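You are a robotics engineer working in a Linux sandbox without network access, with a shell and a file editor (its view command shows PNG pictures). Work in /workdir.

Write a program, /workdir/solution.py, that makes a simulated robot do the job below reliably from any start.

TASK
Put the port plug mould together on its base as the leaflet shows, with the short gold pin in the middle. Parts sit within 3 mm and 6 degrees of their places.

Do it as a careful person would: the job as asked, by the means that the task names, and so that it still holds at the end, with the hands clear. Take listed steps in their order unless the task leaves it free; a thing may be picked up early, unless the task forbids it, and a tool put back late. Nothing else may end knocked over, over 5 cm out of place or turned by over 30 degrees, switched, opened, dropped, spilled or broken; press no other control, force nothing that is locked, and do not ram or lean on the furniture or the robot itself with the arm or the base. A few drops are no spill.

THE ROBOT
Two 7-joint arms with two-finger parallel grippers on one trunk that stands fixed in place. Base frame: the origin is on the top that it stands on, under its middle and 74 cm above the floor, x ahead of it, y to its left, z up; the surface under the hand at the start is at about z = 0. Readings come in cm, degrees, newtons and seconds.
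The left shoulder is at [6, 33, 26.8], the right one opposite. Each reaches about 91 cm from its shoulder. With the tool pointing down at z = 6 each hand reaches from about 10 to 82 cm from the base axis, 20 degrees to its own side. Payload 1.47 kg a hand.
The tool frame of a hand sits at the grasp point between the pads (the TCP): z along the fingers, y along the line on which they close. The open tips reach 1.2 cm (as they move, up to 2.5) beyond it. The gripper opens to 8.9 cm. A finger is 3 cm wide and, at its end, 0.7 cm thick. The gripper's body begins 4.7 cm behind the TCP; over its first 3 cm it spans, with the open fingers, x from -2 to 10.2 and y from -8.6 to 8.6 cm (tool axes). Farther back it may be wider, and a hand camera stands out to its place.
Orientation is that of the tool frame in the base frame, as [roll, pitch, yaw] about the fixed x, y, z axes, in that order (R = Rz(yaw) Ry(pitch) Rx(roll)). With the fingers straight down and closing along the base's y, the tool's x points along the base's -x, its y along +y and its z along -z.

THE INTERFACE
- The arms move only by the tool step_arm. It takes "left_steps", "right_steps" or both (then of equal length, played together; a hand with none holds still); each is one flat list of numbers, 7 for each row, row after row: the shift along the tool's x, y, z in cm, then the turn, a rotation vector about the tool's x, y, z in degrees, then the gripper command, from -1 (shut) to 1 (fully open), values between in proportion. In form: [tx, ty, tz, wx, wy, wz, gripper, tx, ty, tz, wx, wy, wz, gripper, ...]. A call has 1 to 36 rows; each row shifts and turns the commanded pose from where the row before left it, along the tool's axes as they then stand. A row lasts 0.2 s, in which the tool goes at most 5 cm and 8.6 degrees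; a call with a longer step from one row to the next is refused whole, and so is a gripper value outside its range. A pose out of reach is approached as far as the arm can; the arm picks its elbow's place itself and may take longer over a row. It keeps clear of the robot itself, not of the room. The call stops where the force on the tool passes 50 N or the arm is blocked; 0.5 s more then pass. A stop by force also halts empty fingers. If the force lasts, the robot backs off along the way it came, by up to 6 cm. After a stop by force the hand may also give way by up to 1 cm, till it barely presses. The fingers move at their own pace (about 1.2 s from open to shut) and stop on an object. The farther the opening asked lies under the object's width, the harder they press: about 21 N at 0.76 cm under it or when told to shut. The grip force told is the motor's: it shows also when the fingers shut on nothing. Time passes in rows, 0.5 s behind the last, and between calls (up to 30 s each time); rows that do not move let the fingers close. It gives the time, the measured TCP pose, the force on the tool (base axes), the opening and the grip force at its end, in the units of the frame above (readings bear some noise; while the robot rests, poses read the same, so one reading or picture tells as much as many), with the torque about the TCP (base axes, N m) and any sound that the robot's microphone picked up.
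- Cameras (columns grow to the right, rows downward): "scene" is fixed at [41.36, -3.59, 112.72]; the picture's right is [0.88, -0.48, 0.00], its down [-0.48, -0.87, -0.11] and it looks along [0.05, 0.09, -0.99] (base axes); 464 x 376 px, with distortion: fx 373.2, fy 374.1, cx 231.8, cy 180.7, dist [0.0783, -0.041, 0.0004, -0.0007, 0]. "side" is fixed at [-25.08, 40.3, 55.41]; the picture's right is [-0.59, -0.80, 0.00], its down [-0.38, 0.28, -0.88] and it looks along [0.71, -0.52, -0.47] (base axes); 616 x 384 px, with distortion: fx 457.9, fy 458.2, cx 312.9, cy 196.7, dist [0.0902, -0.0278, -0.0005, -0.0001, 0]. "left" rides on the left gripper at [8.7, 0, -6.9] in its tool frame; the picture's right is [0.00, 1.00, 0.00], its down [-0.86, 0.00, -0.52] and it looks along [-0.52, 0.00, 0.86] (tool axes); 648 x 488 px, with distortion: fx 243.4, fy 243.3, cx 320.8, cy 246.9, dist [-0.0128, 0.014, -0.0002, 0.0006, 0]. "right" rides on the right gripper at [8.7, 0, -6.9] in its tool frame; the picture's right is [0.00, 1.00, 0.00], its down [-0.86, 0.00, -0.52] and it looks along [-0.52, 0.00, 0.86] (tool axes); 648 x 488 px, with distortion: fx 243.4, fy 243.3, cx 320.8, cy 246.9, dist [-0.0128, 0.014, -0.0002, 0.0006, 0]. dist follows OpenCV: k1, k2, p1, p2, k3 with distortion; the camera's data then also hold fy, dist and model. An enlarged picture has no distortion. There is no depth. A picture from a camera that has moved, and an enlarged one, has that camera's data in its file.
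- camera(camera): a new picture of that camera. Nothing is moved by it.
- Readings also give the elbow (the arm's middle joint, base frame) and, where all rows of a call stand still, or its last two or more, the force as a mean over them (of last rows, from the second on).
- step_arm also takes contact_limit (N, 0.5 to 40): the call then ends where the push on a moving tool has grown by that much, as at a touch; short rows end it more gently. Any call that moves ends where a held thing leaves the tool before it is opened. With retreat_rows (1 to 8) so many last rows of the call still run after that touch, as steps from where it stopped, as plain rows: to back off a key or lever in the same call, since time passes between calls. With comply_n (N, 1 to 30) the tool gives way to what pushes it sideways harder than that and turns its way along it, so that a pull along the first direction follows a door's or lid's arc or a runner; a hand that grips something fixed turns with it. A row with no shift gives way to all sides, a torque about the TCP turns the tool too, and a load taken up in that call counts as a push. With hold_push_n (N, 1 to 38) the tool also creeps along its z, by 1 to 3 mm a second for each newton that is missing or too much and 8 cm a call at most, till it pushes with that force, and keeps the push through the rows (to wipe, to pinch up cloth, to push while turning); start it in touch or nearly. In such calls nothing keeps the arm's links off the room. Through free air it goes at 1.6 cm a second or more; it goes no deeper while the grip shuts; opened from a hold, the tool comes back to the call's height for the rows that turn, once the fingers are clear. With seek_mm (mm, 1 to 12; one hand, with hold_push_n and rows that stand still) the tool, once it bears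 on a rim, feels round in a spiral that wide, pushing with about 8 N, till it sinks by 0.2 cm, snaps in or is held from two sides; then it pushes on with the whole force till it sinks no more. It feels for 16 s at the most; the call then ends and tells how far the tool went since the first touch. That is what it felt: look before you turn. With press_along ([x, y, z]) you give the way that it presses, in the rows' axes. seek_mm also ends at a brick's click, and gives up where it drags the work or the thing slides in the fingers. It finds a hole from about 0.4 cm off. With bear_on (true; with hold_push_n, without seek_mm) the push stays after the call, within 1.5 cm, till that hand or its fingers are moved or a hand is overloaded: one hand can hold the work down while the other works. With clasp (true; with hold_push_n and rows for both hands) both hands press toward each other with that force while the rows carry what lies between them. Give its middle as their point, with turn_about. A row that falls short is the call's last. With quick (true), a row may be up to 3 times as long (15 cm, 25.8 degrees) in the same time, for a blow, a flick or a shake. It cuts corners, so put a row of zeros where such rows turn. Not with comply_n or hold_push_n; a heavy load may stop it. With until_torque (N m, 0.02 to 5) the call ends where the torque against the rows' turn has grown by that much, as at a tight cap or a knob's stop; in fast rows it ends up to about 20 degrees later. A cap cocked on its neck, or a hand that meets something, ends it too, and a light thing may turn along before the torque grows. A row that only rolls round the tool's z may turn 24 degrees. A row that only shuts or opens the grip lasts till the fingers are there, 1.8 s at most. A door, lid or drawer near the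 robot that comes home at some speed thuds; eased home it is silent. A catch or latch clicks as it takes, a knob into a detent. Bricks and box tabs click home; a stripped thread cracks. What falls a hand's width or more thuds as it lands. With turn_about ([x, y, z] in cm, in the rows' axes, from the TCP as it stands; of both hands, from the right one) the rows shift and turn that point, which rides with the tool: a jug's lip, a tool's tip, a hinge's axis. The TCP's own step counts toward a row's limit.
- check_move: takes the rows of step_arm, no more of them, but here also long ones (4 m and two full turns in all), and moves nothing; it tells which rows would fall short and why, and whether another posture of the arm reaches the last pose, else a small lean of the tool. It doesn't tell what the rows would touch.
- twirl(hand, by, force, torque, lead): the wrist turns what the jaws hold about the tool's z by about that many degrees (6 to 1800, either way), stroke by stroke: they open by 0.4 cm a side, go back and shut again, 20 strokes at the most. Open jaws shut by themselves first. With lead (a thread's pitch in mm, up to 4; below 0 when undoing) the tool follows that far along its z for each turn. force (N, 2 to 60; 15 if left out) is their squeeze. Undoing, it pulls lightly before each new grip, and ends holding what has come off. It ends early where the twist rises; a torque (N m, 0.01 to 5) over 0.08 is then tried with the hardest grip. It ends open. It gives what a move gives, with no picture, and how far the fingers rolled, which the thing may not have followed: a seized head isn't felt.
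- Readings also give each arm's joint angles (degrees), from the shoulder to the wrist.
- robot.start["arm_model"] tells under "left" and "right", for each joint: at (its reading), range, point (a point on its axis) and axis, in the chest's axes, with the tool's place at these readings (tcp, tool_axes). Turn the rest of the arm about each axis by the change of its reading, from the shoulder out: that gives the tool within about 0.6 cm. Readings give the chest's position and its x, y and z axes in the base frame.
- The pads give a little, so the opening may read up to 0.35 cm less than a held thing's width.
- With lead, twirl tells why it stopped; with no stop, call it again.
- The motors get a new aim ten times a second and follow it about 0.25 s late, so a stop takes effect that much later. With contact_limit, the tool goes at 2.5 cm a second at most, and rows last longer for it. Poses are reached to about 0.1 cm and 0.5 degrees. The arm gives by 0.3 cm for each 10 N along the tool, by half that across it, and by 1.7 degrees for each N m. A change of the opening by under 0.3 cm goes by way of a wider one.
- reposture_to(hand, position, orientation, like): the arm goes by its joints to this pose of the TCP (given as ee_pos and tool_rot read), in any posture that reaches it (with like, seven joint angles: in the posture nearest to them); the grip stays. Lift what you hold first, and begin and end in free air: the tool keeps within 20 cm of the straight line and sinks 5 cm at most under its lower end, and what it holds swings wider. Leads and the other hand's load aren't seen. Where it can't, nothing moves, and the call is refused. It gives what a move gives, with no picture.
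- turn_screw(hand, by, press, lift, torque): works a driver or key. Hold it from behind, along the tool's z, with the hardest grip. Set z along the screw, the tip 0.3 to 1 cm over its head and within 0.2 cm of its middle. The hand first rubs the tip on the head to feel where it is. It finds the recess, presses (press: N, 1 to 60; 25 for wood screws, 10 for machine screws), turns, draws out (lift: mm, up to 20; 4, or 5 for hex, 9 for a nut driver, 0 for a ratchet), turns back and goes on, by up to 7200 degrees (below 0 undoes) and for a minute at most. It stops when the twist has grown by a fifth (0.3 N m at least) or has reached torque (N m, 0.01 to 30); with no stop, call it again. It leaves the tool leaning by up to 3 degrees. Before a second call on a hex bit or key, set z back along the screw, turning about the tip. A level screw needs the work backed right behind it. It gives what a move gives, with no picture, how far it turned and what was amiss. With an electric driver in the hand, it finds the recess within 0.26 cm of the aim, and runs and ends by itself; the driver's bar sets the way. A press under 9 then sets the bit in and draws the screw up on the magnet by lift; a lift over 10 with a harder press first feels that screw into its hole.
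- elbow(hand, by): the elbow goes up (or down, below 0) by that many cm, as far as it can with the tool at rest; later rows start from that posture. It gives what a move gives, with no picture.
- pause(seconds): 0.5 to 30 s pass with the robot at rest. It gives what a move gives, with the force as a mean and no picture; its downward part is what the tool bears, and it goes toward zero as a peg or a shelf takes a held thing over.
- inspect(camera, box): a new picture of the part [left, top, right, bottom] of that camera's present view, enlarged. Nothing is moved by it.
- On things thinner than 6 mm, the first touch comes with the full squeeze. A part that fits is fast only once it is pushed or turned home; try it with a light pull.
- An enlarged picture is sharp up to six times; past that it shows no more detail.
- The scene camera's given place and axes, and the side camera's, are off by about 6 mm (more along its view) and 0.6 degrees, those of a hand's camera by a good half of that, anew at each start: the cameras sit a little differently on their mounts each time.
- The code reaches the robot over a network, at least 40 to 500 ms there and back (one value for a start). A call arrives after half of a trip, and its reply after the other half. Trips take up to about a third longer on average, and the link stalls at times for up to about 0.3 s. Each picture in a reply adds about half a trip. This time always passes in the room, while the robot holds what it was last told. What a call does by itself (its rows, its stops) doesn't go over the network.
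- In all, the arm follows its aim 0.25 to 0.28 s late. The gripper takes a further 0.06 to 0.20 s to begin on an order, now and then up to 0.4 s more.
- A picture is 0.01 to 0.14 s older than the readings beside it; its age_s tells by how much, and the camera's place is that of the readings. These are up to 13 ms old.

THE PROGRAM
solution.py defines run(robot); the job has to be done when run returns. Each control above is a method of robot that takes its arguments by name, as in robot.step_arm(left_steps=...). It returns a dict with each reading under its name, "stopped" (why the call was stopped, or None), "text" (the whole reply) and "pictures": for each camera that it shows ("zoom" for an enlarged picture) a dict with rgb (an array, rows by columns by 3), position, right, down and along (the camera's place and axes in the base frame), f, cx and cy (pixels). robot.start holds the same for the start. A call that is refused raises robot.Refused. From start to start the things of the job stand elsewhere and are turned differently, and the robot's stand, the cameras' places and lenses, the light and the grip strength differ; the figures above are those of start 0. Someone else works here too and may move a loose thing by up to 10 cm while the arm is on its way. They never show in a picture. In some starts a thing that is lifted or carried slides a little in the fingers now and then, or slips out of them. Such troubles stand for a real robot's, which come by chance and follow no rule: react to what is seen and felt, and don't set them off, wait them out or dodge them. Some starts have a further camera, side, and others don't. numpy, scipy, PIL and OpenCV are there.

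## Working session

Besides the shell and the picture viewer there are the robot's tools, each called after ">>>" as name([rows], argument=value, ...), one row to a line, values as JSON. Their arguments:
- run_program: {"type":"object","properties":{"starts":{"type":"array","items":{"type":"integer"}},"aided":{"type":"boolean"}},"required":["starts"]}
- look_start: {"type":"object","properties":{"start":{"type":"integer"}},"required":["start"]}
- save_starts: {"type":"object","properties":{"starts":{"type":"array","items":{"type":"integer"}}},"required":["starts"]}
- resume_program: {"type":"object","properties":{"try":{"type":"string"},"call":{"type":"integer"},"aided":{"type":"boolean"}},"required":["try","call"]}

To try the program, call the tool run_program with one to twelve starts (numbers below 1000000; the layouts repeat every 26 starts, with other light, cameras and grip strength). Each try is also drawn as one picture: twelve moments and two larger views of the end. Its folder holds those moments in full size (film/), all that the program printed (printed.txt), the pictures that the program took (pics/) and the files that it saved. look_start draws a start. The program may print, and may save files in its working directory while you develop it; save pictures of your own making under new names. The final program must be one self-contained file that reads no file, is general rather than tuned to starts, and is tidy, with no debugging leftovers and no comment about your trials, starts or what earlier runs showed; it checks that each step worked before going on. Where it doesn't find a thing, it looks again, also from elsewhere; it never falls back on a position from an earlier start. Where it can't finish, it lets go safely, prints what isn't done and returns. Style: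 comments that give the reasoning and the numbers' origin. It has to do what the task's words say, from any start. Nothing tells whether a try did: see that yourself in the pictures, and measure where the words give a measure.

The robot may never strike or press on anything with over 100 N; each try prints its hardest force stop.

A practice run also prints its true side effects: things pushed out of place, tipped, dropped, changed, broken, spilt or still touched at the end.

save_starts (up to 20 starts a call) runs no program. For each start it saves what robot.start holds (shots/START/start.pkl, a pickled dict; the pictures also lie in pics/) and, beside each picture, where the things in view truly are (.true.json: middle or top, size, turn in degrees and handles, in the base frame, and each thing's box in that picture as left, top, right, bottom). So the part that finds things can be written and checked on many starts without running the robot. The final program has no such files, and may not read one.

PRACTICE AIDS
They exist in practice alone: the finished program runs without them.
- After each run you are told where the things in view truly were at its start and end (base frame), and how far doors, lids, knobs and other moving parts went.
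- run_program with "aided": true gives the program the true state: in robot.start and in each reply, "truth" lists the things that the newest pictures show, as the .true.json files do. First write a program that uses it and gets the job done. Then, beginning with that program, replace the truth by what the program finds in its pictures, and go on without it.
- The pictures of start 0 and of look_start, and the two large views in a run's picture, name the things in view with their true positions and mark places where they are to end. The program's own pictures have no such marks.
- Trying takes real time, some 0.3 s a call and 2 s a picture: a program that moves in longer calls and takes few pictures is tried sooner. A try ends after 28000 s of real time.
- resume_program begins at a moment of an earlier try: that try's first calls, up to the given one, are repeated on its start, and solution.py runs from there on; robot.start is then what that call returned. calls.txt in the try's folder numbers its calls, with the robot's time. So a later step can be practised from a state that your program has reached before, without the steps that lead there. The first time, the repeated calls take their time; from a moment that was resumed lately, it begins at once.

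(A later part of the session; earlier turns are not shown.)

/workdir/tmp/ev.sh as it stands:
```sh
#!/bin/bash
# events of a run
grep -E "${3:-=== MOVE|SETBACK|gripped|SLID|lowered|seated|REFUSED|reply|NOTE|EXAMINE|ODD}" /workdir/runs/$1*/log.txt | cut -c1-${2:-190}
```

>>> run_program(starts=[2004,2009,2012,2015,2016,2017,2018,2019,2021,2023,2024,2025])

```text
start 2004: the program ran to its end; ended at 1157 s after 907 calls; force stops 0; side effects: none; picture: runs/027_start2004/film.png
truly, at the start (base frame, cm): ejector plate middle [15.1, 3.7, 0.6], turned -86.0 degrees; retainer plate middle [10.1, -10.5, 0.5], turned -107.0 degrees; core plate middle [37.5, 13.9, 0.9], turned 22.0 degrees; cavity plate middle [45.0, -15.6, 1.1], turned -162.0 degrees; cover plate middle [27.7, 2.4, 0.6], turned 7.0 degrees; sprue puller middle [70.5, 14.4, 5.4], turned 10.0 degrees; spacer block middle [51.2, 15.9, 2.3], turned 154.0 degrees; ejector pin middle [66.1, 13.6, 6.0], turned 10.0 degrees; return spring middle [83.2, -8.6, 1.2], turned 155.0 degrees; core insert middle [69.0, 5.9, 1.0], turned -159.0 degrees; spacer block middle [64.3, -1.4, 2.3], turned -98.0 degrees; ejector pin middle [74.9, 15.2, 6.0], turned 10.0 degrees; return spring middle [56.4, -12.5, 1.2], turned -46.0 degrees; core insert middle [63.0, 6.2, 1.0], turned 128.0 degrees; sprue bush middle [73.2, -6.3, 2.3], turned 162.0 degrees; locating ring middle [62.8, -8.8, 0.6], turned -161.0 degrees
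truly, at the end (base frame, cm): ejector plate middle [50.5, -0.5, 2.2], turned 180.0 degrees; retainer plate middle [50.5, -0.5, 3.3], turned 0.0 degrees; core plate middle [50.5, -0.5, 7.1], turned 0.0 degrees; cavity plate middle [50.5, -0.5, 9.1], turned -180.0 degrees; cover plate middle [50.5, -0.6, 10.8], turned 0.0 degrees; sprue puller middle [50.5, -0.5, 5.2], turned 32.0 degrees; spacer block middle [44.3, -0.4, 3.9], turned 180.0 degrees; ejector pin middle [48.5, -0.5, 5.8], turned 165.0 degrees; return spring middle [54.2, -0.4, 5.0], turned 108.0 degrees; core insert middle [52.6, -0.4, 8.2], turned -130.0 degrees; spacer block middle [56.7, -0.5, 3.9], turned 180.0 degrees; ejector pin middle [52.5, -0.5, 5.8], turned 120.0 degrees; return spring middle [46.9, -0.5, 5.0], turned -53.0 degrees; core insert middle [48.5, -0.5, 8.2], turned 113.0 degrees; sprue bush middle [50.5, -0.6, 10.3], turned -153.0 degrees; locating ring middle [50.5, -0.6, 12.0], turned -176.0 degrees
setback ejector plate stopped in row 8 (right hand): the held thing left the tool; the commanded pose is now the measured 
setback retainer plate stopped (left hand): the held thing left the tool; the commanded pose is now the measured one
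setback spring the spring is not where it was
setback cavity plate stopped in row 6 (left hand): the held thing left the tool; the commanded pose is now the measured o
The mould is put together.

start 2009: the program ran to its end; ended at 1191 s after 884 calls; force stops 0; side effects: none; picture: runs/027_start2009/film.png
truly, at the start (base frame, cm): ejector plate middle [12.8, -14.0, 0.6], turned 63.0 degrees; retainer plate middle [14.0, 3.5, 0.5], turned 114.0 degrees; core plate middle [28.4, 13.4, 0.9], turned 158.0 degrees; cavity plate middle [29.2, -20.3, 1.1], turned 57.0 degrees; cover plate middle [28.6, 1.7, 0.6], turned 6.0 degrees; sprue puller middle [73.5, 9.9, 5.4], turned -35.0 degrees; spacer block middle [54.0, -11.9, 2.3], turned 142.0 degrees; ejector pin middle [69.8, 12.4, 6.0], turned -35.0 degrees; return spring middle [71.4, -11.0, 1.2], turned -38.0 degrees; core insert middle [67.9, -1.4, 1.0], turned 92.0 degrees; spacer block middle [46.4, 16.1, 2.3], turned 135.0 degrees; ejector pin middle [77.2, 7.3, 6.0], turned -35.0 degrees; return spring middle [84.8, -2.4, 1.2], turned -28.0 degrees; core insert middle [76.6, -11.0, 1.0], turned 125.0 degrees; sprue bush middle [56.3, 6.1, 2.3], turned -160.0 degrees; locating ring middle [60.5, -25.2, 0.6], turned -65.0 degrees
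truly, at the end (base frame, cm): ejector plate middle [50.5, -0.5, 2.2], turned -180.0 degrees; retainer plate middle [50.5, -0.5, 3.3], turned -180.0 degrees; core plate middle [50.5, -0.5, 7.1], turned -180.0 degrees; cavity plate middle [50.6, -0.5, 9.1], turned 180.0 degrees; cover plate middle [50.6, -0.6, 10.8], turned 0.0 degrees; sprue puller middle [50.6, -0.5, 5.2], turned -45.0 degrees; spacer block middle [44.4, -0.5, 3.9], turned 180.0 degrees; ejector pin middle [48.5, -0.5, 5.8], turned -60.0 degrees; return spring middle [46.9, -0.5, 5.0], turned -53.0 degrees; core insert middle [48.6, -0.5, 8.2], turned 107.0 degrees; spacer block middle [56.7, -0.5, 3.9], turned 180.0 degrees; ejector pin middle [52.5, -0.5, 5.8], turned -15.0 degrees; return spring middle [54.1, -0.5, 5.0], turned -58.0 degrees; core insert middle [52.5, -0.5, 8.2], turned 146.0 degrees; sprue bush middle [50.6, -0.5, 10.3], turned -176.0 degrees; locating ring middle [50.7, -0.5, 12.0], turned -50.0 degrees
setback core insert the core insert is not in the fingers
The mould is put together.

start 2012: the program ran to its end; ended at 1088 s after 799 calls; force stops 0; side effects: none; picture: runs/027_start2012/film.png
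truly, at the start (base frame, cm): ejector plate middle [78.1, -22.2, 0.6], turned -49.0 degrees; retainer plate middle [81.9, 7.1, 0.5], turned 159.0 degrees; core plate middle [51.4, -9.5, 0.9], turned 11.0 degrees; cavity plate middle [76.2, 17.1, 1.1], turned 170.0 degrees; cover plate middle [71.1, -0.5, 0.6], turned -96.0 degrees; sprue puller middle [27.5, -11.5, 5.4], turned -180.0 degrees; spacer block middle [55.7, 21.4, 2.3], turned -150.0 degrees; ejector pin middle [32.0, -11.5, 6.0], turned -180.0 degrees; return spring middle [52.1, 13.5, 1.2], turned -48.0 degrees; core insert middle [19.2, 9.8, 1.0], turned -38.0 degrees; spacer block middle [22.0, -1.1, 2.3], turned -135.0 degrees; ejector pin middle [23.0, -11.5, 6.0], turned -180.0 degrees; return spring middle [23.6, 7.8, 1.2], turned 12.0 degrees; core insert middle [36.0, 5.1, 1.0], turned 9.0 degrees; sprue bush middle [31.2, 14.9, 2.3], turned -167.0 degrees; locating ring middle [38.8, -13.8, 0.6], turned -67.0 degrees
truly, at the end (base frame, cm): ejector plate middle [49.5, 0.6, 2.2], turned -180.0 degrees; retainer plate middle [49.5, 0.5, 3.3], turned -180.0 degrees; core plate middle [49.5, 0.5, 7.1], turned 0.0 degrees; cavity plate middle [49.4, 0.5, 9.1], turned -180.0 degrees; cover plate middle [49.5, 0.5, 10.8], turned -180.0 degrees; sprue puller middle [49.5, 0.5, 5.2], turned -124.0 degrees; spacer block middle [43.3, 0.5, 3.9], turned 180.0 degrees; ejector pin middle [51.5, 0.5, 5.8], turned -150.0 degrees; return spring middle [45.8, 0.5, 5.0], turned -160.0 degrees; spacer block middle [55.7, 0.5, 3.9], turned 180.0 degrees; ejector pin middle [47.5, 0.5, 5.8], turned -149.0 degrees; return spring middle [53.3, 0.5, 5.0], turned -108.0 degrees; core insert middle [51.5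, 0.5, 8.2], turned 9.0 degrees; sprue bush middle [49.4, 0.4, 10.3], turned 163.0 degrees; locating ring middle [49.5, 0.4, 12.0], turned -51.0 degrees
setback spring stopped in row 8 (left hand): the held thing left the tool; the commanded pose is now the measured o
setback spring the spring is not where it was
The mould is put together.

start 2015: the program ran to its end; ended at 996 s after 714 calls; force stops 0; side effects: none; picture: runs/027_start2015/film.png
truly, at the start (base frame, cm): ejector plate middle [70.6, 17.3, 0.6], turned 131.0 degrees; retainer plate middle [88.4, -7.2, 0.5], turned -102.0 degrees; core plate middle [66.2, -13.8, 0.9], turned 152.0 degrees; cavity plate middle [52.6, 15.0, 1.1], turned 26.0 degrees; cover plate middle [69.1, 1.6, 0.6], turned 176.0 degrees; sprue puller middle [21.2, -3.7, 5.4], turned -173.0 degrees; spacer block middle [48.8, -13.9, 2.3], turned -38.0 degrees; ejector pin middle [25.7, -3.2, 6.0], turned -173.0 degrees; return spring middle [39.3, 22.1, 1.2], turned -47.0 degrees; core insert middle [10.3, 2.8, 1.0], turned 56.0 degrees; spacer block middle [35.7, -2.9, 2.3], turned -151.0 degrees; ejector pin middle [16.7, -4.3, 6.0], turned -173.0 degrees; return spring middle [35.4, 27.9, 1.2], turned 24.0 degrees; core insert middle [43.1, -14.0, 1.0], turned -44.0 degrees; sprue bush middle [28.8, -16.8, 2.3], turned -118.0 degrees; locating ring middle [32.5, 6.2, 0.6], turned 79.0 degrees
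truly, at the end (base frame, cm): ejector plate middle [49.5, 0.5, 2.2], turned -180.0 degrees; retainer plate middle [49.5, 0.6, 3.3], turned 0.0 degrees; core plate middle [49.5, 0.6, 7.1], turned -180.0 degrees; cavity plate middle [49.4, 0.5, 9.1], turned 0.0 degrees; cover plate middle [49.4, 0.5, 10.8], turned -180.0 degrees; sprue puller middle [49.5, 0.5, 5.2], turned -149.0 degrees; spacer block middle [55.8, 0.5, 3.9], turned 0.0 degrees; ejector pin middle [51.5, 0.6, 5.8], turned -150.0 degrees; return spring middle [53.3, 0.5, 5.0], turned -72.0 degrees; core insert middle [47.5, 0.6, 8.2], turned 11.0 degrees; spacer block middle [43.4, 0.6, 3.9], turned 180.0 degrees; ejector pin middle [47.5, 0.5, 5.8], turned -134.0 degrees; return spring middle [45.9, 0.5, 5.0], turned -5.0 degrees; core insert middle [51.5, 0.6, 8.2], turned -28.0 degrees; sprue bush middle [49.5, 0.5, 10.3], turned -88.0 degrees; locating ring middle [49.5, 0.5, 12.0], turned 79.0 degrees
The mould is put together.

start 2016: the program ran to its end; ended at 959 s after 795 calls; force stops 0; side effects: none; picture: runs/027_start2016/film.png
truly, at the start (base frame, cm): ejector plate middle [5.4, -12.6, 0.6], turned 1.0 degrees; retainer plate middle [22.0, 14.6, 0.5], turned 68.0 degrees; core plate middle [10.9, 12.4, 0.9], turned -84.0 degrees; cavity plate middle [21.9, -20.4, 1.1], turned 118.0 degrees; cover plate middle [47.5, -16.5, 0.6], turned -8.0 degrees; sprue puller middle [62.3, 14.0, 5.4], turned 13.0 degrees; spacer block middle [80.0, -9.6, 2.3], turned -149.0 degrees; ejector pin middle [57.9, 12.9, 6.0], turned 13.0 degrees; return spring middle [59.4, -8.8, 1.2], turned 1.0 degrees; core insert middle [54.0, -3.8, 1.0], turned 95.0 degrees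; spacer block middle [40.4, 13.4, 2.3], turned -69.0 degrees; ejector pin middle [66.7, 15.0, 6.0], turned 13.0 degrees; return spring middle [66.2, 1.4, 1.2], turned 106.0 degrees; core insert middle [33.0, 8.9, 1.0], turned -166.0 degrees; sprue bush middle [65.2, -8.8, 2.3], turned 24.0 degrees; locating ring middle [82.5, 7.1, 0.6], turned 64.0 degrees
truly, at the end (base frame, cm): ejector plate middle [40.5, -0.5, 2.2], turned 0.0 degrees; retainer plate middle [40.5, -0.5, 3.3], turned 0.0 degrees; core plate middle [40.5, -0.5, 7.1], turned 180.0 degrees; cavity plate middle [40.6, -0.6, 9.1], turned 180.0 degrees; cover plate middle [40.6, -0.6, 10.8], turned 0.0 degrees; sprue puller middle [40.6, -0.5, 5.2], turned -13.0 degrees; spacer block middle [46.8, -0.4, 3.9], turned -180.0 degrees; ejector pin middle [38.6, -0.4, 5.8], turned -15.0 degrees; return spring middle [36.8, -0.5, 5.0], turned 16.0 degrees; core insert middle [42.5, -0.5, 8.2], turned 109.0 degrees; spacer block middle [34.3, -0.4, 3.9], turned 180.0 degrees; ejector pin middle [42.5, -0.5, 5.8], turned -16.0 degrees; return spring middle [44.1, -0.5, 5.0], turned 120.0 degrees; core insert middle [38.5, -0.5, 8.2], turned 19.0 degrees; sprue bush middle [40.6, -0.5, 10.3], turned 40.0 degrees; locating ring middle [40.6, -0.5, 12.0], turned -14.0 degrees
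setback spacer block stopped in row 6 (right hand): the held thing left the tool; the commanded pose is now the measured 
setback core insert the core insert is not where it was
The mould is put together.

start 2017: the program ran to its end; ended at 930 s after 788 calls; force stops 0; side effects: none; picture: runs/027_start2017/film.png
truly, at the start (base frame, cm): ejector plate middle [65.5, 20.3, 0.6], turned -10.0 degrees; retainer plate middle [88.8, -9.0, 0.5], turned 104.0 degrees; core plate middle [69.6, -15.0, 0.9], turned -162.0 degrees; cavity plate middle [49.4, 19.5, 1.1], turned 100.0 degrees; cover plate middle [72.5, 2.1, 0.6], turned 156.0 degrees; sprue puller middle [29.4, -2.8, 5.4], turned -180.0 degrees; spacer block middle [38.7, -16.2, 2.3], turned 159.0 degrees; ejector pin middle [33.9, -2.8, 6.0], turned -180.0 degrees; return spring middle [10.9, 2.0, 1.2], turned -64.0 degrees; core insert middle [58.7, -19.4, 1.0], turned -73.0 degrees; spacer block middle [22.3, -25.1, 2.3], turned -81.0 degrees; ejector pin middle [24.9, -2.8, 6.0], turned -180.0 degrees; return spring middle [16.3, -9.5, 1.2], turned -45.0 degrees; core insert middle [27.2, -15.1, 1.0], turned -8.0 degrees; sprue bush middle [9.5, -8.7, 2.3], turned 176.0 degrees; locating ring middle [48.2, -10.7, 0.6], turned -15.0 degrees
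truly, at the end (base frame, cm): ejector plate middle [49.5, 0.5, 2.2], turned 0.0 degrees; retainer plate middle [49.5, 0.6, 3.3], turned 0.0 degrees; core plate middle [49.4, 0.5, 7.1], turned -180.0 degrees; cavity plate middle [49.5, 0.5, 9.1], turned -180.0 degrees; cover plate middle [49.5, 0.5, 10.8], turned -180.0 degrees; sprue puller middle [49.5, 0.5, 5.2], turned -165.0 degrees; spacer block middle [55.8, 0.5, 3.9], turned -180.0 degrees; ejector pin middle [51.5, 0.5, 5.8], turned -165.0 degrees; return spring middle [45.8, 0.5, 5.0], turned -65.0 degrees; core insert middle [51.4, 0.5, 8.2], turned -44.0 degrees; spacer block middle [43.4, 0.6, 3.9], turned 0.0 degrees; ejector pin middle [47.5, 0.5, 5.8], turned -150.0 degrees; return spring middle [53.2, 0.5, 5.0], turned 38.0 degrees; core insert middle [47.4, 0.5, 8.2], turned 52.0 degrees; sprue bush middle [49.4, 0.5, 10.3], turned -139.0 degrees; locating ring middle [49.4, 0.5, 12.0], turned 0.0 degrees
The mould is put together.

start 2018: the program ran to its end; ended at 1755 s after 1184 calls; force stops 2, the hardest at 60 N; side effects: none; picture: runs/027_start2018/film.png
truly, at the start (base frame, cm): ejector plate middle [71.0, 25.7, 0.6], turned -61.0 degrees; retainer plate middle [61.3, 49.0, 0.5], turned 82.0 degrees; core plate middle [54.7, 15.8, 0.9], turned -127.0 degrees; cavity plate middle [46.6, 37.3, 1.1], turned 159.0 degrees; cover plate middle [33.3, 28.5, 0.6], turned -162.0 degrees; sprue puller middle [31.1, -0.5, 5.4], turned -150.0 degrees; spacer block middle [8.1, -21.9, 2.3], turned -170.0 degrees; ejector pin middle [35.0, 1.7, 6.0], turned -150.0 degrees; return spring middle [28.4, -15.2, 1.2], turned 122.0 degrees; core insert middle [25.1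, 5.3, 1.0], turned -116.0 degrees; spacer block middle [-6.3, -9.4, 2.3], turned -112.0 degrees; ejector pin middle [27.2, -2.8, 6.0], turned -150.0 degrees; return spring middle [21.6, 8.7, 1.2], turned 144.0 degrees; core insert middle [16.2, 5.1, 1.0], turned -158.0 degrees; sprue bush middle [43.4, 6.9, 2.3], turned 82.0 degrees; locating ring middle [20.4, -13.4, 0.6], turned 64.0 degrees
truly, at the end (base frame, cm): ejector plate middle [34.6, 14.1, 2.2], turned -135.0 degrees; retainer plate middle [34.7, 14.1, 3.3], turned 45.0 degrees; core plate middle [54.7, 15.8, 0.9], turned -127.0 degrees; cavity plate middle [46.6, 37.3, 1.1], turned 159.0 degrees; cover plate middle [33.3, 28.5, 0.6], turned -162.0 degrees; sprue puller middle [34.7, 14.1, 5.2], turned -135.0 degrees; spacer block middle [39.1, 18.5, 3.9], turned -135.0 degrees; ejector pin middle [36.1, 15.6, 5.8], turned 30.0 degrees; return spring middle [37.3, 16.8, 5.0], turned 152.0 degrees; core insert middle [25.1, 5.3, 1.0], turned -116.0 degrees; spacer block middle [-27.9, -31.7, 1.3], turned -18.0 degrees; ejector pin middle [33.2, 12.7, 5.8], turned 60.0 degrees; return spring middle [32.1, 11.5, 5.0], turned 145.0 degrees; core insert middle [16.2, 5.1, 1.0], turned -158.0 degrees; sprue bush middle [43.4, 6.9, 2.3], turned 82.0 degrees; locating ring middle [20.4, -13.4, 0.6], turned 64.0 degrees
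setback ejector plate stopped in row 7 (left hand): the held thing left the tool; the commanded pose is now the measured o
setback spacer block stopped (left hand): the held thing left the tool; the commanded pose is now the measured one
Stopped: the spacer block is not to be found. Not fitted: spacer block, core plate, core insert, core insert, cavity plate, cover plate, sprue bush, locating ring.

start 2019: the program ran to its end; ended at 948 s after 773 calls; force stops 0; side effects: none; picture: runs/027_start2019/film.png
truly, at the start (base frame, cm): ejector plate middle [83.2, 8.5, 0.6], turned 100.0 degrees; retainer plate middle [69.8, 4.1, 0.5], turned 160.0 degrees; core plate middle [70.7, -24.5, 0.9], turned 109.0 degrees; cavity plate middle [48.5, 13.0, 1.1], turned 178.0 degrees; cover plate middle [53.5, 27.3, 0.6], turned 73.0 degrees; sprue puller middle [17.5, -11.5, 5.4], turned 180.0 degrees; spacer block middle [16.0, 18.6, 2.3], turned 59.0 degrees; ejector pin middle [22.0, -11.5, 6.0], turned 180.0 degrees; return spring middle [-5.1, -17.8, 1.2], turned -147.0 degrees; core insert middle [39.8, -9.2, 1.0], turned 10.0 degrees; spacer block middle [23.0, 9.4, 2.3], turned 3.0 degrees; ejector pin middle [13.0, -11.5, 6.0], turned 180.0 degrees; return spring middle [32.0, 9.4, 1.2], turned 113.0 degrees; core insert middle [17.4, -18.4, 1.0], turned 65.0 degrees; sprue bush middle [31.0, -11.4, 2.3], turned -17.0 degrees; locating ring middle [14.0, -4.3, 0.6], turned 162.0 degrees
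truly, at the end (base frame, cm): ejector plate middle [39.5, 0.5, 2.2], turned 0.0 degrees; retainer plate middle [39.5, 0.5, 3.3], turned -180.0 degrees; core plate middle [39.6, 0.5, 7.1], turned -180.0 degrees; cavity plate middle [39.4, 0.5, 9.1], turned -180.0 degrees; cover plate middle [39.5, 0.5, 10.8], turned 0.0 degrees; sprue puller middle [39.5, 0.4, 5.2], turned -150.0 degrees; spacer block middle [33.3, 0.5, 3.9], turned 0.0 degrees; ejector pin middle [41.6, 0.5, 5.8], turned -150.0 degrees; return spring middle [35.8, 0.6, 5.0], turned 37.0 degrees; core insert middle [41.6, 0.5, 8.2], turned 54.0 degrees; spacer block middle [45.7, 0.5, 3.9], turned 0.0 degrees; ejector pin middle [37.6, 0.4, 5.8], turned -135.0 degrees; return spring middle [43.3, 0.5, 5.0], turned 144.0 degrees; core insert middle [37.6, 0.5, 8.2], turned 106.0 degrees; sprue bush middle [39.5, 0.5, 10.3], turned -2.0 degrees; locating ring middle [39.5, 0.5, 12.0], turned -165.0 degrees
setback spring stopped (right hand): the arm was blocked (upper arm on something outside); the commanded pose is no
setback spring stopped (right hand): the arm was blocked; the commanded pose is now the measured one
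The mould is put together.

start 2021: the program ran to its end; ended at 968 s after 795 calls; force stops 0; side effects: none; picture: runs/027_start2021/film.png
truly, at the start (base frame, cm): ejector plate middle [61.6, -13.3, 0.6], turned 39.0 degrees; retainer plate middle [84.5, 7.2, 0.5], turned -44.0 degrees; core plate middle [44.5, -11.7, 0.9], turned -160.0 degrees; cavity plate middle [64.4, 20.9, 1.1], turned -125.0 degrees; cover plate middle [84.3, -5.2, 0.6], turned 178.0 degrees; sprue puller middle [23.7, -13.2, 5.4], turned 179.0 degrees; spacer block middle [13.2, 6.0, 2.3], turned 60.0 degrees; ejector pin middle [28.2, -13.3, 6.0], turned 179.0 degrees; return spring middle [28.9, -6.0, 1.2], turned 112.0 degrees; core insert middle [63.7, 2.9, 1.0], turned -1.0 degrees; spacer block middle [47.9, 14.6, 2.3], turned -4.0 degrees; ejector pin middle [19.2, -13.1, 6.0], turned 179.0 degrees; return spring middle [33.4, -10.1, 1.2], turned 29.0 degrees; core insert middle [30.1, 19.4, 1.0], turned -96.0 degrees; sprue bush middle [34.6, -0.5, 2.3], turned -24.0 degrees; locating ring middle [25.5, -26.1, 0.6], turned -93.0 degrees
truly, at the end (base frame, cm): ejector plate middle [49.5, 0.5, 2.2], turned 0.0 degrees; retainer plate middle [49.5, 0.6, 3.3], turned -180.0 degrees; core plate middle [49.4, 0.5, 7.1], turned -180.0 degrees; cavity plate middle [49.5, 0.5, 9.1], turned -180.0 degrees; cover plate middle [49.6, 0.5, 10.8], turned -180.0 degrees; sprue puller middle [49.5, 0.5, 5.2], turned -135.0 degrees; spacer block middle [43.4, 0.5, 3.9], turned 0.0 degrees; ejector pin middle [51.5, 0.6, 5.8], turned -150.0 degrees; return spring middle [45.8, 0.5, 5.0], turned 142.0 degrees; core insert middle [47.5, 0.5, 8.2], turned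 -1.0 degrees; spacer block middle [55.8, 0.5, 3.9], turned 0.0 degrees; ejector pin middle [47.5, 0.5, 5.8], turned -135.0 degrees; return spring middle [53.2, 0.5, 5.0], turned 30.0 degrees; sprue bush middle [49.5, 0.5, 10.3], turned -38.0 degrees; locating ring middle [49.6, 0.4, 12.0], turned -47.0 degrees
setback retainer plate the retainer plate is not where it was
The mould is put together.

start 2023: the program ran to its end; ended at 945 s after 763 calls; force stops 0; side effects: none; picture: runs/027_start2023/film.png
truly, at the start (base frame, cm): ejector plate middle [14.0, -3.9, 0.6], turned 14.0 degrees; retainer plate middle [10.1, 7.0, 0.5], turned -10.0 degrees; core plate middle [45.1, 13.9, 0.9], turned 18.0 degrees; cavity plate middle [38.0, -16.3, 1.1], turned -115.0 degrees; cover plate middle [29.7, 1.3, 0.6], turned -5.0 degrees; sprue puller middle [64.6, 8.3, 5.4], turned -27.0 degrees; spacer block middle [50.1, -8.8, 2.3], turned 21.0 degrees; ejector pin middle [60.6, 10.3, 6.0], turned -27.0 degrees; return spring middle [75.0, -15.8, 1.2], turned -71.0 degrees; core insert middle [52.0, -15.4, 1.0], turned -46.0 degrees; spacer block middle [72.5, -6.4, 2.3], turned -72.0 degrees; ejector pin middle [68.6, 6.2, 6.0], turned -27.0 degrees; return spring middle [86.1, 7.1, 1.2], turned -9.0 degrees; core insert middle [61.3, -24.7, 1.0], turned 41.0 degrees; sprue bush middle [58.2, 18.1, 2.3], turned 69.0 degrees; locating ring middle [81.3, -1.2, 0.6], turned 25.0 degrees
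truly, at the end (base frame, cm): ejector plate middle [50.5, -0.5, 2.2], turned 180.0 degrees; retainer plate middle [50.5, -0.5, 3.3], turned 0.0 degrees; core plate middle [50.5, -0.5, 7.1], turned 0.0 degrees; cavity plate middle [50.6, -0.5, 9.1], turned 180.0 degrees; cover plate middle [50.6, -0.5, 10.8], turned 0.0 degrees; sprue puller middle [50.5, -0.6, 5.2], turned -45.0 degrees; spacer block middle [44.3, -0.5, 3.9], turned 0.0 degrees; ejector pin middle [48.5, -0.5, 5.8], turned -45.0 degrees; return spring middle [46.9, -0.5, 5.0], turned -93.0 degrees; core insert middle [48.5, -0.5, 8.2], turned -31.0 degrees; spacer block middle [56.8, -0.5, 3.9], turned 0.0 degrees; ejector pin middle [52.5, -0.6, 5.8], turned -31.0 degrees; return spring middle [54.2, -0.5, 5.0], turned 21.0 degrees; core insert middle [52.5, -0.5, 8.2], turned 71.0 degrees; sprue bush middle [50.5, -0.5, 10.3], turned 54.0 degrees; locating ring middle [50.5, -0.5, 12.0], turned 54.0 degrees
setback spring the spring is not where it was
setback spacer block stopped in row 5 (right hand): the held thing left the tool; the commanded pose is now the measured 
The mould is put together.

start 2024: the program ran to its end; ended at 989 s after 791 calls; force stops 0; side effects: none; picture: runs/027_start2024/film.png
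truly, at the start (base frame, cm): ejector plate middle [80.0, 20.9, 0.6], turned -40.0 degrees; retainer plate middle [86.6, -4.2, 0.5], turned 144.0 degrees; core plate middle [69.3, -10.2, 0.9], turned 28.0 degrees; cavity plate middle [64.0, 22.8, 1.1], turned -119.0 degrees; cover plate middle [42.7, 13.7, 0.6], turned 162.0 degrees; sprue puller middle [28.8, -10.4, 5.4], turned -175.0 degrees; spacer block middle [32.8, -19.3, 2.3], turned -177.0 degrees; ejector pin middle [33.2, -10.0, 6.0], turned -175.0 degrees; return spring middle [22.3, -2.8, 1.2], turned -124.0 degrees; core insert middle [55.3, -9.1, 1.0], turned 114.0 degrees; spacer block middle [31.1, -1.1, 2.3], turned -118.0 degrees; ejector pin middle [24.3, -10.8, 6.0], turned -175.0 degrees; return spring middle [17.7, -16.7, 1.2], turned -77.0 degrees; core insert middle [53.1, -20.0, 1.0], turned 7.0 degrees; sprue bush middle [36.1, 5.5, 2.3], turned 161.0 degrees; locating ring middle [17.2, 6.4, 0.6], turned 6.0 degrees
truly, at the end (base frame, cm): ejector plate middle [49.5, 0.5, 2.2], turned 180.0 degrees; retainer plate middle [49.5, 0.5, 3.3], turned 0.0 degrees; core plate middle [49.5, 0.5, 7.1], turned 0.0 degrees; cavity plate middle [49.5, 0.6, 9.1], turned -180.0 degrees; cover plate middle [49.6, 0.5, 10.8], turned -180.0 degrees; sprue puller middle [49.6, 0.5, 5.2], turned -150.0 degrees; spacer block middle [43.4, 0.5, 3.9], turned 180.0 degrees; ejector pin middle [51.6, 0.4, 5.8], turned -150.0 degrees; return spring middle [45.9, 0.5, 5.0], turned -95.0 degrees; core insert middle [51.6, 0.5, 8.2], turned 159.0 degrees; spacer block middle [55.8, 0.5, 3.9], turned 0.0 degrees; ejector pin middle [47.6, 0.5, 5.8], turned -150.0 degrees; return spring middle [53.3, 0.5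, 5.0], turned 13.0 degrees; core insert middle [47.6, 0.5, 8.2], turned 22.0 degrees; sprue bush middle [49.6, 0.5, 10.3], turned 161.0 degrees; locating ring middle [49.6, 0.5, 12.0], turned -39.0 degrees
The mould is put together.

start 2025: the program ran to its end; ended at 852 s after 703 calls; force stops 0; side effects: none; picture: runs/027_start2025/film.png
truly, at the start (base frame, cm): ejector plate middle [67.0, 9.8, 0.6], turned 91.0 degrees; retainer plate middle [85.8, -7.8, 0.5], turned -165.0 degrees; core plate middle [62.7, -10.9, 0.9], turned 7.0 degrees; cavity plate middle [52.5, 24.0, 1.1], turned 136.0 degrees; cover plate middle [45.7, -12.3, 0.6], turned 66.0 degrees; sprue puller middle [24.7, -14.6, 5.4], turned 151.0 degrees; spacer block middle [11.8, 14.8, 2.3], turned -141.0 degrees; ejector pin middle [28.7, -16.8, 6.0], turned 151.0 degrees; return spring middle [1.4, -10.1, 1.2], turned 51.0 degrees; core insert middle [9.2, -11.3, 1.0], turned -29.0 degrees; spacer block middle [18.5, -0.2, 2.3], turned -132.0 degrees; ejector pin middle [20.8, -12.4, 6.0], turned 151.0 degrees; return spring middle [12.6, 21.8, 1.2], turned 134.0 degrees; core insert middle [8.8, -4.6, 1.0], turned 105.0 degrees; sprue bush middle [34.5, 11.3, 2.3], turned -57.0 degrees; locating ring middle [25.8, 14.6, 0.6], turned -75.0 degrees
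truly, at the end (base frame, cm): ejector plate middle [39.5, 0.5, 2.2], turned 180.0 degrees; retainer plate middle [39.5, 0.5, 3.3], turned 0.0 degrees; core plate middle [39.5, 0.5, 7.1], turned 0.0 degrees; cavity plate middle [39.6, 0.5, 9.1], turned -180.0 degrees; cover plate middle [39.5, 0.5, 10.8], turned -180.0 degrees; sprue puller middle [39.5, 0.5, 5.2], turned 179.0 degrees; spacer block middle [33.3, 0.4, 3.9], turned -180.0 degrees; ejector pin middle [37.5, 0.5, 5.8], turned 179.0 degrees; return spring middle [43.3, 0.5, 5.0], turned 155.0 degrees; core insert middle [41.5, 0.5, 8.2], turned 70.0 degrees; spacer block middle [45.8, 0.4, 3.9], turned -180.0 degrees; ejector pin middle [41.5, 0.5, 5.8], turned -180.0 degrees; return spring middle [35.8, 0.6, 5.0], turned 144.0 degrees; core insert middle [37.5, 0.5, 8.2], turned 165.0 degrees; sprue bush middle [39.6, 0.5, 10.3], turned -57.0 degrees; locating ring middle [39.6, 0.5, 12.0], turned -105.0 degrees
The mould is put together.
```

```bash
cd /workdir; tmp/ev.sh 027_start2018 230 | tail -60; grep -n -i -E "stop" runs/027_start2018/calls.txt | cut -c1-250 | tail
```

```text
[1095 t1625 c256]   reply {'stops so far': '2, the hardest at 60 N'}
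[1096 t1628 c256]   reply {'stops so far': '2, the hardest at 60 N'}
[1097 t1629 c260] EXAMINE close spacer block (39.21,-25.24,1.30 yaw136.5 lean90.0) 0.95 4 foot 0.0
[1098 t1629 c260]   reply {'stops so far': '2, the hardest at 60 N'}
[1099 t1635 c260]   reply {'stops so far': '2, the hardest at 60 N'}
[1101 t1636 c262] ODD spacer block (-33.56,-7.60,3.58 yaw-116.4 lean40.7) 0.70
[1102 t1636 c262]   reply {'stops so far': '2, the hardest at 60 N'}
[1103 t1640 c262]   reply {'stops so far': '2, the hardest at 60 N'}
[1104 t1643 c262]   reply {'stops so far': '2, the hardest at 60 N'}
[1117 t1644 c265] ODD spacer block (63.62,70.95,0.08 yaw-166.5 lean32.7) 0.71
[1118 t1644 c265]   reply {'stops so far': '2, the hardest at 60 N'}
[1119 t1653 c265]   reply {'stops so far': '2, the hardest at 60 N'}
[1120 t1654 c265]   reply {'stops so far': '2, the hardest at 60 N'}
[1122 t1656 c267] ODD spacer block (43.77,76.27,0.51 yaw159.6 lean20.8) 0.96
[1123 t1656 c267]   reply {'stops so far': '2, the hardest at 60 N'}
[1124 t1659 c267]   reply {'stops so far': '2, the hardest at 60 N'}
[1125 t1662 c267]   reply {'stops so far': '2, the hardest at 60 N'}
[1127 t1663 c267]   reply {'stops so far': '2, the hardest at 60 N'}
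[1128 t1665 c267]   reply {'stops so far': '2, the hardest at 60 N'}
[1129 t1669 c267]   reply {'stops so far': '2, the hardest at 60 N'}
[1130 t1670 c267]   reply {'stops so far': '2, the hardest at 60 N'}
[1132 t1672 c267]   reply {'stops so far': '2, the hardest at 60 N'}
[1133 t1674 c267]   reply {'stops so far': '2, the hardest at 60 N'}
[1135 t1675 c267]   reply {'stops so far': '2, the hardest at 60 N'}
[1136 t1677 c267]   reply {'stops so far': '2, the hardest at 60 N'}
[1137 t1678 c271] EXAMINE wide spacer block (56.87,83.79,2.15 yaw50.5 lean73.0) 0.54 4
[1138 t1678 c271]   reply {'stops so far': '2, the hardest at 60 N'}
[1139 t1684 c271]   reply {'stops so far': '2, the hardest at 60 N'}
[1140 t1686 c271]   reply {'stops so far': '2, the hardest at 60 N'}
[1146 t1687 c273] ODD spacer block (26.07,7.68,0.86 yaw8.4 lean33.5) 0.93
[1147 t1687 c273]   reply {'stops so far': '2, the hardest at 60 N'}
[1148 t1693 c273]   reply {'stops so far': '2, the hardest at 60 N'}
[1150 t1694 c273]   reply {'stops so far': '2, the hardest at 60 N'}
[1151 t1696 c273]   reply {'stops so far': '2, the hardest at 60 N'}
[1153 t1697 c273]   reply {'stops so far': '2, the hardest at 60 N'}
[1154 t1700 c273]   reply {'stops so far': '2, the hardest at 60 N'}
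[1156 t1701 c273]   reply {'stops so far': '2, the hardest at 60 N'}
[1157 t1703 c273]   reply {'stops so far': '2, the hardest at 60 N'}
[1158 t1704 c278] EXAMINE wide spacer block (28.85,5.35,1.30 yaw53.9 lean90.0) 0.87 4
[1159 t1704 c278]   reply {'stops so far': '2, the hardest at 60 N'}
[1160 t1711 c278]   reply {'stops so far': '2, the hardest at 60 N'}
[1163 t1712 c279] ODD spacer block (-28.58,-6.36,0.94 yaw74.9 lean32.3) 0.81
[1164 t1712 c280]   reply {'stops so far': '2, the hardest at 60 N'}
[1165 t1717 c280]   reply {'stops so far': '2, the hardest at 60 N'}
[1166 t1720 c280]   reply {'stops so far': '2, the hardest at 60 N'}
[1167 t1722 c280]   reply {'stops so far': '2, the hardest at 60 N'}
[1168 t1724 c280]   reply {'stops so far': '2, the hardest at 60 N'}
[1169 t1726 c280]   reply {'stops so far': '2, the hardest at 60 N'}
[1171 t1727 c280]   reply {'stops so far': '2, the hardest at 60 N'}
[1172 t1729 c280]   reply {'stops so far': '2, the hardest at 60 N'}
[1174 t1730 c280]   reply {'stops so far': '2, the hardest at 60 N'}
[1175 t1734 c280]   reply {'stops so far': '2, the hardest at 60 N'}
[1177 t1735 c280]   reply {'stops so far': '2, the hardest at 60 N'}
[1178 t1737 c280]   reply {'stops so far': '2, the hardest at 60 N'}
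[1179 t1738 c284] EXAMINE wide spacer block (-32.25,5.77,1.30 yaw-158.0 lean90.0) 0.52 4
[1180 t1738 c284]   reply {'stops so far': '2, the hardest at 60 N'}
[1181 t1744 c286]   reply {'stops so far': '2, the hardest at 60 N'}
[1182 t1748 c286]   reply {'stops so far': '2, the hardest at 60 N'}
[1183 t1750 c286]   reply {'stops so far': '2, the hardest at 60 N'}
[1184 t1753 c286]   reply {'stops so far': '2, the hardest at 60 N'}
```

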